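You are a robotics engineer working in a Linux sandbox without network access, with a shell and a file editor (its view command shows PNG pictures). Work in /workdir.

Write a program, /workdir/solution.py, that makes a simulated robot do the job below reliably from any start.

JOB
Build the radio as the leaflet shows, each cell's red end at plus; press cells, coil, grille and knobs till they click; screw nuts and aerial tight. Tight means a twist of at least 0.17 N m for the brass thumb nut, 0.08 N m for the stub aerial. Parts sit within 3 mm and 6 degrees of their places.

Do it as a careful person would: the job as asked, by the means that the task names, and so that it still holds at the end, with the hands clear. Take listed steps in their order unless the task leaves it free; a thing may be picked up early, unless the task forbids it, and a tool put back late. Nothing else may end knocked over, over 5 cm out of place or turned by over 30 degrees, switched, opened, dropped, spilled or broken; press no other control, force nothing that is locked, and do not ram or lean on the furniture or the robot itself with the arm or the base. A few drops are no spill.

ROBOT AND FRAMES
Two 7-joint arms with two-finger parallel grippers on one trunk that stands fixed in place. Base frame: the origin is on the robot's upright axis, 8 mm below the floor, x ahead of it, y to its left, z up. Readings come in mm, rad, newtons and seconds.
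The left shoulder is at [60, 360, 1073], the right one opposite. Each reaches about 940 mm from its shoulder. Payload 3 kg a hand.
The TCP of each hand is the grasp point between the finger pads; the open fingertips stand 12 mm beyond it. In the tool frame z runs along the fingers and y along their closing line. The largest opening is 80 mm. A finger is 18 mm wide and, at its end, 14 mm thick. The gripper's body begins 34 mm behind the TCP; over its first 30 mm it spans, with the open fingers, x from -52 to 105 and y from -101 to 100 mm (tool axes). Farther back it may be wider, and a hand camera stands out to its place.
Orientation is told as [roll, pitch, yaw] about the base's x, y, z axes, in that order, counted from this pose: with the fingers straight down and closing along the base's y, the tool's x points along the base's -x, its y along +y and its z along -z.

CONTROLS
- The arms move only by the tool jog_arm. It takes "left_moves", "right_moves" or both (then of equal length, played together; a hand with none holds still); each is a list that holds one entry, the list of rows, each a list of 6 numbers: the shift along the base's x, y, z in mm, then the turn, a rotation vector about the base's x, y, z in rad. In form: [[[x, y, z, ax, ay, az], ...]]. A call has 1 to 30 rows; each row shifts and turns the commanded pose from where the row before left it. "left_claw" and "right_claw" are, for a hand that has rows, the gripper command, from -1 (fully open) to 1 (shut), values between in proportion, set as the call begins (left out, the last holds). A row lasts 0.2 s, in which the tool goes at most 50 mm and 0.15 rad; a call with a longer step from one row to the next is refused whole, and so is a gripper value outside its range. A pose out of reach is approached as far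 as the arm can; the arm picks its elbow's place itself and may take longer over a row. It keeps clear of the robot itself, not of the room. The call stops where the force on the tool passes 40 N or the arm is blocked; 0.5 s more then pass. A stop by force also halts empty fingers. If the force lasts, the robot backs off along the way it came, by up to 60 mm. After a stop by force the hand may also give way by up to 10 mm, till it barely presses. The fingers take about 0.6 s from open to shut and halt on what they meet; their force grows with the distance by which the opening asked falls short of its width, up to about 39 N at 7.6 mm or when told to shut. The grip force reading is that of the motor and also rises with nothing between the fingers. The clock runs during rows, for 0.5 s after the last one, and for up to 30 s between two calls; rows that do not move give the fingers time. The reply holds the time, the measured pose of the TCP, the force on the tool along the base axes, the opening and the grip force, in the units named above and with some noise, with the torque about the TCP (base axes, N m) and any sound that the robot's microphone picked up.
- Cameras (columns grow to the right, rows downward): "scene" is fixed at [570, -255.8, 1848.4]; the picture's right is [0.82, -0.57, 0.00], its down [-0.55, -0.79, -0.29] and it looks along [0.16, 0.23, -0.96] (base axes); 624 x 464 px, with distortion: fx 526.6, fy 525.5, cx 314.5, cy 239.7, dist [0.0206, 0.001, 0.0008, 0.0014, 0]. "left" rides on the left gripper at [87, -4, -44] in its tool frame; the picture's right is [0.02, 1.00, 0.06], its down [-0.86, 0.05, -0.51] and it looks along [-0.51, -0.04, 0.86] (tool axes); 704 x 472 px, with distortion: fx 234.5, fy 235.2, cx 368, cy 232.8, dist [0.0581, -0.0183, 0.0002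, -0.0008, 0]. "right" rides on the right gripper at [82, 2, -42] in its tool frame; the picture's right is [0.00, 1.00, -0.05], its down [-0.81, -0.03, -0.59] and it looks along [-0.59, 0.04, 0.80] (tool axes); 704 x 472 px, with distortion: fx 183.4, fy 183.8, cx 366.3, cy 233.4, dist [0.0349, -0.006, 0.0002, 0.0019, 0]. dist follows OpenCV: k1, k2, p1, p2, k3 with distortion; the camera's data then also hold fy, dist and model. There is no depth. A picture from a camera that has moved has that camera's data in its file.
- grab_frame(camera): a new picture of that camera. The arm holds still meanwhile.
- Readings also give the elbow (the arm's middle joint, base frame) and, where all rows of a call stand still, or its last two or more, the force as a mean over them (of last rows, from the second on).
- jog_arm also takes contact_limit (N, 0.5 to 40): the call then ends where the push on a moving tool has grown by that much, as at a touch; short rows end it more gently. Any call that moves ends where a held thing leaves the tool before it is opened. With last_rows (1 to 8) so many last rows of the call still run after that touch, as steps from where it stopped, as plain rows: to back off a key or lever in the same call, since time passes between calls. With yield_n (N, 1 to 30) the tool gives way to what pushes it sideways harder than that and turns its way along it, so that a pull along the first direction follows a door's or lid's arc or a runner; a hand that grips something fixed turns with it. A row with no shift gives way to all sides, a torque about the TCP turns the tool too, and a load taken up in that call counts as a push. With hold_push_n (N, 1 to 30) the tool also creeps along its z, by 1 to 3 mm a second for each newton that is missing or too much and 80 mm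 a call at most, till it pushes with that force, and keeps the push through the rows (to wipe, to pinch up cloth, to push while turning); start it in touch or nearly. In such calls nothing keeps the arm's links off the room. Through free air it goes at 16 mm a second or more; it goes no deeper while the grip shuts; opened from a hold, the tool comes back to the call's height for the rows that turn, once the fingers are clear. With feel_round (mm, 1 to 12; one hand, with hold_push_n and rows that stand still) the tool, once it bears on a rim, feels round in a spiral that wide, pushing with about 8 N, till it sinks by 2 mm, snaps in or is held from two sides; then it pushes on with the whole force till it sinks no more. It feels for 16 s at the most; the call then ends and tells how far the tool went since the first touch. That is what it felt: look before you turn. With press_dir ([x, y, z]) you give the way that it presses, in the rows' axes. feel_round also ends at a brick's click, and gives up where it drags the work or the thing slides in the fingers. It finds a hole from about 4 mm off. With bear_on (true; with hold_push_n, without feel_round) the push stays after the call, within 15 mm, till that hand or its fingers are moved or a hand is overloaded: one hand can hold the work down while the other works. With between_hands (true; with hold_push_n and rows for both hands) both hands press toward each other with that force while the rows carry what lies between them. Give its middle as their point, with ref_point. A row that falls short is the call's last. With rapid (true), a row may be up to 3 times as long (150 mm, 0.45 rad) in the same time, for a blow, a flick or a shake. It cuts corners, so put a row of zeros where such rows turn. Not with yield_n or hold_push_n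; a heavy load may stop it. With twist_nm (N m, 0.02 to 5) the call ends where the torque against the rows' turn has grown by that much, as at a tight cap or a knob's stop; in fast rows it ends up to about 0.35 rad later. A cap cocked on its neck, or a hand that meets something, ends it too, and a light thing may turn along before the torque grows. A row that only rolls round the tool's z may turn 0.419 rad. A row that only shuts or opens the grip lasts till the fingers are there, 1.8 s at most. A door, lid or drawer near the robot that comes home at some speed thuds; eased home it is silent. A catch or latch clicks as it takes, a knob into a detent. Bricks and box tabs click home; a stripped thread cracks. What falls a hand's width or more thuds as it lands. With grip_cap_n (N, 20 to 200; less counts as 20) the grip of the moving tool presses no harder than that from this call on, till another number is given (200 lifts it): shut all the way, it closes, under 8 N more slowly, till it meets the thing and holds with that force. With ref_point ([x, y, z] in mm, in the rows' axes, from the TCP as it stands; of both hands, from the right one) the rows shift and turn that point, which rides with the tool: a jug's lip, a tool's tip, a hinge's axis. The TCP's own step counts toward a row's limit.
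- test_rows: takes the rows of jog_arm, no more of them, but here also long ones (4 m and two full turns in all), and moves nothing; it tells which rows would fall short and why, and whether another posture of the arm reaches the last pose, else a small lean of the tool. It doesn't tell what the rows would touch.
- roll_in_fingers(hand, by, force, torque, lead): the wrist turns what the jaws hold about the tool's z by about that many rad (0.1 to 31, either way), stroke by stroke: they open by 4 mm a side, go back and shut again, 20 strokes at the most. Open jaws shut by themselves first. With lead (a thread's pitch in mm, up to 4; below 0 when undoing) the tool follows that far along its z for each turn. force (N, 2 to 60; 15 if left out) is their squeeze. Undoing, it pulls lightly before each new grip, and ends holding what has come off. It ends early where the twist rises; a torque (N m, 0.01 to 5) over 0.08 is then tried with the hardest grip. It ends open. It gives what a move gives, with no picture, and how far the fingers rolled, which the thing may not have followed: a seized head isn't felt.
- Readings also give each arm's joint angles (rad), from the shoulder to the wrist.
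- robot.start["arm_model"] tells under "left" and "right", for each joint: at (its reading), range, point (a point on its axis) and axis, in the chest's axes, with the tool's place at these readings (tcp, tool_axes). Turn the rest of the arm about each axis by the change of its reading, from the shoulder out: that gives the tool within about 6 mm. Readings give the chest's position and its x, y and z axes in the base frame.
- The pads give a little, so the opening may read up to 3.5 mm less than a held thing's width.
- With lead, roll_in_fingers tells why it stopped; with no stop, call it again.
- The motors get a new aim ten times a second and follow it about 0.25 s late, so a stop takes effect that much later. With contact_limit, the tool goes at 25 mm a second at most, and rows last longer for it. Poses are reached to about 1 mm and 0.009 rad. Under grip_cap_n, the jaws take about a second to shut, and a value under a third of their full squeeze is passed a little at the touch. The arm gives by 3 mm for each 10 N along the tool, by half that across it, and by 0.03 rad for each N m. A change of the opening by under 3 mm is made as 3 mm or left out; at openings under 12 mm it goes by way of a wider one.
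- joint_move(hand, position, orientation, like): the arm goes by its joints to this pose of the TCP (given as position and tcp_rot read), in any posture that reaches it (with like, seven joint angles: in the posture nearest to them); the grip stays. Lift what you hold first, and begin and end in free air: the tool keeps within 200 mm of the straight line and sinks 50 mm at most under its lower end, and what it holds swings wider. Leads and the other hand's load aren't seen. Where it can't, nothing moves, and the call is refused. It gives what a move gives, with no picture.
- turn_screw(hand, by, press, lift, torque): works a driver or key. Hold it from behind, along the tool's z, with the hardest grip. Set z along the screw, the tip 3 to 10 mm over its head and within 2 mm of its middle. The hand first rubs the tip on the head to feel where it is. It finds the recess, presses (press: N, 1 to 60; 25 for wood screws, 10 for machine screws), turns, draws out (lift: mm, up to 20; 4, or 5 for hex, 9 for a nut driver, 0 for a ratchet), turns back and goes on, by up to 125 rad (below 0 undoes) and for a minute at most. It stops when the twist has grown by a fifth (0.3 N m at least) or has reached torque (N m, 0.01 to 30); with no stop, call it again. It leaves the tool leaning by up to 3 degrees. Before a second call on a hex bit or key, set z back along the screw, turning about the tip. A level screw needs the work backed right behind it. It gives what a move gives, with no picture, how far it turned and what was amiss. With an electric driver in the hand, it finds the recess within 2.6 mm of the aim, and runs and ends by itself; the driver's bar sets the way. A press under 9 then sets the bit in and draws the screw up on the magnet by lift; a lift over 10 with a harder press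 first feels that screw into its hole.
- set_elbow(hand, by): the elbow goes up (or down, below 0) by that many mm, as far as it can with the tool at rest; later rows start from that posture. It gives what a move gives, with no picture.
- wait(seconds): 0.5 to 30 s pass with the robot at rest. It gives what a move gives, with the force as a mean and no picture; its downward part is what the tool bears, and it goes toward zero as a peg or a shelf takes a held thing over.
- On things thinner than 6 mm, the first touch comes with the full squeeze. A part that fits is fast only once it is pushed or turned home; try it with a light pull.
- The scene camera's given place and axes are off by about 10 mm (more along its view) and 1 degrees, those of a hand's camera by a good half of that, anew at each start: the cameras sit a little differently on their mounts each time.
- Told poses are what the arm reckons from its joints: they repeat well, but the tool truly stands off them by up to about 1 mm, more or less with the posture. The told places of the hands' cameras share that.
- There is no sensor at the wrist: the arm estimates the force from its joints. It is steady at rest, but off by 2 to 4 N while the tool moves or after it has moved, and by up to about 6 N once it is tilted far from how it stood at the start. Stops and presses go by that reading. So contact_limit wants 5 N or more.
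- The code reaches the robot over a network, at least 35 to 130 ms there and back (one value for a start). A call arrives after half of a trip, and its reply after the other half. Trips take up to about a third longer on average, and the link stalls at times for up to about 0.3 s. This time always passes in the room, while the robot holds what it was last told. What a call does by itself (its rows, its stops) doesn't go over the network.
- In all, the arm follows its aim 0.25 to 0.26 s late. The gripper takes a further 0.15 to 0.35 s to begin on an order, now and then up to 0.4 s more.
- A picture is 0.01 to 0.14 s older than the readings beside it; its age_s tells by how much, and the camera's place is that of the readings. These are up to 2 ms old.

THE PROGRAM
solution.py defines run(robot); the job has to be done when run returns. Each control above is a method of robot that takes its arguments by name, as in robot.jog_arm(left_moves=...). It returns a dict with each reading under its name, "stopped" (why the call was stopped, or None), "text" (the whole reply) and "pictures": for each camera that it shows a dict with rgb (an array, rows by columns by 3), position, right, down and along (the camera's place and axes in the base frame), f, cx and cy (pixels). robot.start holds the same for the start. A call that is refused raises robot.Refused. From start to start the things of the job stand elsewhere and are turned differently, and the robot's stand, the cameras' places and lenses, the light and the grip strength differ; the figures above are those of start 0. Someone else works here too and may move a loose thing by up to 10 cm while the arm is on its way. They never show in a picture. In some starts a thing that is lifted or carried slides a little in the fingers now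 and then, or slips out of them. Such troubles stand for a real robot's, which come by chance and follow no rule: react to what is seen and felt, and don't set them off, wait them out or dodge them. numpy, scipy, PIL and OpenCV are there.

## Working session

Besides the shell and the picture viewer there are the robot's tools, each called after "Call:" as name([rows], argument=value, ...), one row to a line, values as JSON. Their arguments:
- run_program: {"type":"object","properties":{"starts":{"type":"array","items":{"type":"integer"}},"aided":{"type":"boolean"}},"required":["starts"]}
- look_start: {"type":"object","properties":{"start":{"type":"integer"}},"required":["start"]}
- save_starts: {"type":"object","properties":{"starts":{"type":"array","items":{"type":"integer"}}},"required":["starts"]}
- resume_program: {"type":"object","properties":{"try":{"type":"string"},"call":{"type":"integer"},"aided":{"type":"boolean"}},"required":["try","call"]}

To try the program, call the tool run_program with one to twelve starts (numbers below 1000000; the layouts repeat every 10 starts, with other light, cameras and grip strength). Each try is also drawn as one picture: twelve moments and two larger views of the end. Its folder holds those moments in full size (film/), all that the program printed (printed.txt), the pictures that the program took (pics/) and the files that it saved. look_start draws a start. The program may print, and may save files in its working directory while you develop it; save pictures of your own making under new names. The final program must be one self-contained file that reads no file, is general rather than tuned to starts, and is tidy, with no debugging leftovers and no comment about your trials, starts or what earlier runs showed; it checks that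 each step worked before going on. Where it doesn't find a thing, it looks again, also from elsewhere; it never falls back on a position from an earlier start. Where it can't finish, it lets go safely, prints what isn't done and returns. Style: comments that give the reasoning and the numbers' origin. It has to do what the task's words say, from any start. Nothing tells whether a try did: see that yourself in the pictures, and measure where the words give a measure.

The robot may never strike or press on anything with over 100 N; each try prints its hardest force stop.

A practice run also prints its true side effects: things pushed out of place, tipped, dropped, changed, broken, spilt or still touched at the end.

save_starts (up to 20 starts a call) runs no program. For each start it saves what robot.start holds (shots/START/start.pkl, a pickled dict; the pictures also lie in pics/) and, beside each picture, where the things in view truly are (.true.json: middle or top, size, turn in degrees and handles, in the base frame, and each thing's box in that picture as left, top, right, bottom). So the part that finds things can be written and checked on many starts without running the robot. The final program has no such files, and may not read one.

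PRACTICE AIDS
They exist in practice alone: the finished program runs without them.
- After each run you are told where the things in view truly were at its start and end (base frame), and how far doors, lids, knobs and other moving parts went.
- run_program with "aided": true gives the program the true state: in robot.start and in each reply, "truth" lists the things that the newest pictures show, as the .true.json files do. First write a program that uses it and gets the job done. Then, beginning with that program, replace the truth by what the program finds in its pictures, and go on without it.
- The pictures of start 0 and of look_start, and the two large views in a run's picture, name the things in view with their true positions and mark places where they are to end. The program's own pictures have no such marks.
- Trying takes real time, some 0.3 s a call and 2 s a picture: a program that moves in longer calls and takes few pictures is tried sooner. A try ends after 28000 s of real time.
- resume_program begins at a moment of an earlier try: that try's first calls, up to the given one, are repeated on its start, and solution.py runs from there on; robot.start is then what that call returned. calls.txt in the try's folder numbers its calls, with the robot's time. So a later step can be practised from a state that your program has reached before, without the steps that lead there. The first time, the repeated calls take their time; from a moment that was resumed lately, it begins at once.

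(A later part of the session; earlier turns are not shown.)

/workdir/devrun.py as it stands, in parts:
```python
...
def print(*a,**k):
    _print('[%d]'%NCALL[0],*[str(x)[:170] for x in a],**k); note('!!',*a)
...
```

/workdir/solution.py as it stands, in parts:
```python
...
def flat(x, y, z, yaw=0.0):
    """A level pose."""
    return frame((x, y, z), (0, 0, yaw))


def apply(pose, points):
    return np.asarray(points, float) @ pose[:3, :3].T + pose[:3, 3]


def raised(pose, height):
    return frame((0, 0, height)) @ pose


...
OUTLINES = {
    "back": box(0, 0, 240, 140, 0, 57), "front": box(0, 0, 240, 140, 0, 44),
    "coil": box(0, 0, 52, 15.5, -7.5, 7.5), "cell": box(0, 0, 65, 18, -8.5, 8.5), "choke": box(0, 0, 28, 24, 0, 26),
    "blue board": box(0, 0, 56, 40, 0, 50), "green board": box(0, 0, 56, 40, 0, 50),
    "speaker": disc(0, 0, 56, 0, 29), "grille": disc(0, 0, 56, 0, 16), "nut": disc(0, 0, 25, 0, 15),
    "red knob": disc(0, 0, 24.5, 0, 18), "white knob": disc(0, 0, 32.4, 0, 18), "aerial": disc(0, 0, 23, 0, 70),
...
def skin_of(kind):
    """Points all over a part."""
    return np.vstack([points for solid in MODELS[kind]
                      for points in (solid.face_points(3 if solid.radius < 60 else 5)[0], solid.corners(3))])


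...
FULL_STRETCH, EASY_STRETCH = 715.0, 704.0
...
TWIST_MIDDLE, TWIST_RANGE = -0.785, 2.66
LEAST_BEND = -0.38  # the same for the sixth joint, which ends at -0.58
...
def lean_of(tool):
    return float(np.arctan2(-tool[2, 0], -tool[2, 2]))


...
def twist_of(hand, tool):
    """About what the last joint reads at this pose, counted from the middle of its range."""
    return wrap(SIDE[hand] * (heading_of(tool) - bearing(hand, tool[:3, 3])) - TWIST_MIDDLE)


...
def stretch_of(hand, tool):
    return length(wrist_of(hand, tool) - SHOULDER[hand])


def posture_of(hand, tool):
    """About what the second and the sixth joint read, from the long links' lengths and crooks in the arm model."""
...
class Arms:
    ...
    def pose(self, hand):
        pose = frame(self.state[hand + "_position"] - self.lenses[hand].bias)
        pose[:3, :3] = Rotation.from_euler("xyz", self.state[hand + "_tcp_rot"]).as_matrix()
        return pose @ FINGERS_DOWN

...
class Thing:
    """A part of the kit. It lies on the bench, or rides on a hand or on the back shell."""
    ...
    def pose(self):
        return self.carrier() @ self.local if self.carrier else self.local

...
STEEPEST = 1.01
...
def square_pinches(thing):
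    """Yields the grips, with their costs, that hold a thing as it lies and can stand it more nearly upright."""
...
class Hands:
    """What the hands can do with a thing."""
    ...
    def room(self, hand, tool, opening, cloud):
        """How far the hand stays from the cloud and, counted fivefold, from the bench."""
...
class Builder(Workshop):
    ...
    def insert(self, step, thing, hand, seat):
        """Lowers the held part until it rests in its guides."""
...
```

```bash
cd /workdir; echo ----; cat far2.py | head -60; echo; cat build.sh; ls runs/058_start2009/pics | grep png | tr '\n' ' '
```

```text
----
from eng import *; import lobe1
def balls(B,h,T,cloud,WRIST_RADIUS=55):
    w=wrist_of(h,T); inward=SIDE[h]*unit(np.cross(w-T[:3,3],T[:3,2]))
    return [int(length(cloud-(w+s*inward-abs(s)*WRIST_DIP*UP)).min()-WRIST_RADIUS) for s in WRIST_SPAN]
for run,n in (('029_start1200',700),('042_start1500',1029)):
    B=snapB(run,n); b=B.bench; t=b.loose('grille')[0]; cloud=b.cloud(t)
    for l in open(f'runs/{run}/log.txt'):
        m=re.match(r'(\d+) jog_ (\w+) .*? j(\[.*?\]) (\[.*?\]) rpy (\[.*?\])',l)
        if m and n<int(m[1])<n+60 and ('leant' in l or 'contact_limit' in l):
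            T=frame(eval(m[4])); T[:3,:3]=Rotation.from_euler('xyz',eval(m[5])).as_matrix(); T=T@FINGERS_DOWN
            print(run,m[1],m[4],'head %.2f lean %.2f'%(heading_of(T),lean_of(T)),balls(B,m[2],T,cloud),'LEANT'*('leant' in l))
    G=[]
    def rep(h,T): print('  plan',np.round(T[:3,3]),'head %.2f lean %.2f'%(heading_of(T),lean_of(T)),balls(B,h,T,cloud))
    B.take=lambda t,g:(G.append(g),rep(g.hand,t.pose@g.local))
    B.set_down=lambda h,p: rep(h,B.leaving(t.kind,G[0],p)@G[0].local)
    B.shift(t,B.plan(B.todo[0],t)[2]); print('  radio',np.round(B.back.place),round(yaw_of(B.back.pose),2))

#!/bin/bash
# build.sh [extra files]: concatenates the sources into solution.py
cd /workdir; cat src/p*.py "$@" > solution.py; python3 -m py_compile solution.py
000_left.png 000_right.png 000_scene.png 006_left.png 010_left.png 013_left.png 018_right.png 022_right.png 025_right.png 029_right.png 033_right.png 037_right.png 041_right.png 047_left.png 051_left.png 055_left.png 059_left.png 067_right.png 070_right.png 082_right.png 087_left.png 091_left.png 102_left.png 111_left.png 114_left.png 124_left.png 141_left.png 145_left.png 156_left.png 172_left.png 176_left.png 185_left.png 205_left.png 208_left.png 218_left.png 224_left.png 229_left.png 232_left.png 241_left.png 249_left.png 253_left.png 256_left.png 267_left.png 274_left.png 278_left.png 281_left.png 287_left.png 290_left.png 293_left.png 298_right.png 301_right.png 304_right.png 309_left.png 312_left.png 315_left.png 318_left.png 323_left.png 326_left.png 329_left.png 334_right.png 338_right.png 341_right.png 346_left.png 350_left.png 353_left.png 356_left.png 359_left.png 363_left.png 366_left.png 370_right.png 373_right.png 376_right.png 381_left.png 384_left.png 387_left.png 390_left.png 394_left.png 397_left.png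 400_left.png 404_right.png 407_right.png 410_right.png 415_left.png 418_left.png 421_left.png 424_left.png 429_left.png 432_left.png 435_left.png 440_right.png 443_right.png 446_right.png 452_left.png 455_left.png 458_left.png 461_left.png 465_left.png 468_left.png 471_left.png 475_right.png 478_right.png 481_right.png 485_left.png 489_left.png 492_left.png 495_left.png 498_left.png 501_left.png 504_left.png 509_right.png 512_right.png 515_right.png 519_left.png 522_left.png 525_left.png 528_left.png 533_left.png 536_left.png 539_left.png 544_right.png 547_right.png 550_right.png 555_left.png 559_left.png 562_left.png 565_left.png 568_left.png 571_left.png 574_left.png 578_right.png 581_right.png 584_right.png 589_left.png 592_left.png 595_left.png 598_left.png 601_left.png 604_left.png 607_left.png 612_right.png 615_right.png 618_right.png 622_left.png 625_left.png 628_left.png 631_left.png 635_left.png 639_left.png 642_left.png 647_right.png 650_right.png 653_right.png 658_left.png 661_left.png 664_left.png 668_left.png 
```

```bash
cd /workdir; cmp solution.py runs/058_start2009/solution.py && echo "solution.py unchanged"
cat > /tmp/r2009.py <<'E'
import sys; sys.path.insert(0,'/workdir')
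from solution import *
# the board at its true end place in 2009, at every yaw: which pinches does the program's reach model allow?
level=761-OUTLINES['blue board'].height/2
print('bench level about',level,'board height',OUTLINES['blue board'].height)
class B: pass
H=Hands.__new__(Hands); H.bench=B(); H.bench.level=level
for yaw in np.arange(0,np.pi/2,0.26):
    t=Thing('blue board',flat(967,226,level,yaw)); cloud=apply(t.pose,skin_of(t.kind))
    best=[]
    for pinch,c in square_pinches(t):
        for rise in (3,7,10):
            T=raised(t.pose@pinch.local,rise)
            if abs(lean_of(T))<1.35 and abs(twist_of('left',T))<TWIST_RANGE:
                best.append((round(float(stretch_of('left',T))),round(lean_of(T),1),round(float(posture_of('left',T)[1]),2),pinch.width,T))
    ok=[b for b in best if abs(b[1])<STEEPEST and b[2]>LEAST_BEND]
    ok.sort(key=lambda b:b[0]); best.sort(key=lambda b:b[0])
    free=next((b[:4] for b in ok[:300] if H.room('left',b[4],b[3]+4,cloud)>0.1),None)
    print('yaw %.2f least stretch: any lean'%yaw,best[0][:4],'| allowed lean',ok[0][:4],'| with room',free,'| limit',FULL_STRETCH)
E
timeout 300 python3 -u /tmp/r2009.py; cat far1.py | head -40
```

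```text
solution.py unchanged
bench level about 736.0 board height 50.0
yaw 0.00 least stretch: any lean (735, 0.9, 0.16, 6) | allowed lean (735, 0.9, 0.16, 6) | with room (735, -0.9, 0.16, 6) | limit 715.0
yaw 0.26 least stretch: any lean (735, 1.0, 0.11, 6) | allowed lean (735, 1.0, 0.11, 6) | with room (735, -0.9, 0.16, 6) | limit 715.0
yaw 0.52 least stretch: any lean (735, -0.9, 0.16, 6) | allowed lean (735, -0.9, 0.16, 6) | with room (735, -0.9, 0.16, 6) | limit 715.0
yaw 0.78 least stretch: any lean (735, -0.9, 0.16, 6) | allowed lean (735, -0.9, 0.16, 6) | with room (735, -0.9, 0.16, 6) | limit 715.0
yaw 1.04 least stretch: any lean (735, -0.9, 0.16, 6) | allowed lean (735, -0.9, 0.16, 6) | with room (735, -0.9, 0.16, 6) | limit 715.0
yaw 1.30 least stretch: any lean (735, -0.9, 0.16, 6) | allowed lean (735, -0.9, 0.16, 6) | with room (735, -0.9, 0.16, 6) | limit 715.0
yaw 1.56 least stretch: any lean (735, -0.9, 0.16, 6) | allowed lean (735, -0.9, 0.16, 6) | with room (735, -0.9, 0.16, 6) | limit 715.0
# offline: which grip and resting place each far part gets
from eng import *; import sys,time,lobe1,eng
from multiprocessing import Pool
def one(s):
    run,n=s.split('/')[1],int(s[-8:-4]); B=snapB(run,n); b=B.bench; step=B.todo[0]
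    if not b.loose(step.kind) or B.reach_cost(B.back.pose,0)==np.inf: return
    if any(b.is_tumbled(t) for t in b.things[1:] if not t.fitted): return
    thing,grip,_,later=min(((t,*B.plan(step,t)) for t in b.loose(step.kind)),key=lambda p:p[2])
    if grip or not later or thing.place[0]<800: return
    out=[]; t0=time.time()
    def rep(tag,h,T): out.append('%s lean %.2f wr %d j6 %.2f room %.0f'%(tag,lean_of(T),wrist_of(h,T)[2]-b.level,posture_of(h,T)[1],B.room(h,T,40,b.cloud(thing))))
    if step.kind=='front':
        def stop(t,g): rep('draw',g.hand,t.pose@g.local); raise KeyError
        B.approach=stop; B.shift=lambda t,*a:(out.append('shift '+t.kind),b.things.remove(t))
        try: B.draw_front(thing,later)
        except KeyError: pass
        except Trouble as e: out.append('FAIL '+str(e))
    else:
        G=[]
        B.take=lambda t,g:(G.append(g),rep('take'+'(rough)'*(g.stance is not UPRIGHT),g.hand,t.pose@g.local))
        B.set_down=lambda h,p: rep('down %s'%np.round(p[:2,3]).astype(int).tolist(),h,B.leaving(thing.kind,G[0],p)@G[0].local)
        B.nudge=lambda t: out.append('NUDGE')
        try: B.shift(thing,later)
        except Trouble as e: out.append('FAIL')
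    return run[:3],run[9:],n,step.kind,np.round(thing.place[:2]).astype(int).tolist(),' | '.join(out)
if __name__=='__main__':
    S=sorted(sum((glob.glob(f'runs/{r}*/snap*.pkl') for r in sys.argv[1:]),[]))
    with Pool(2) as p:
        for r in p.map(one,S,1):
            if r: print(*r)
```

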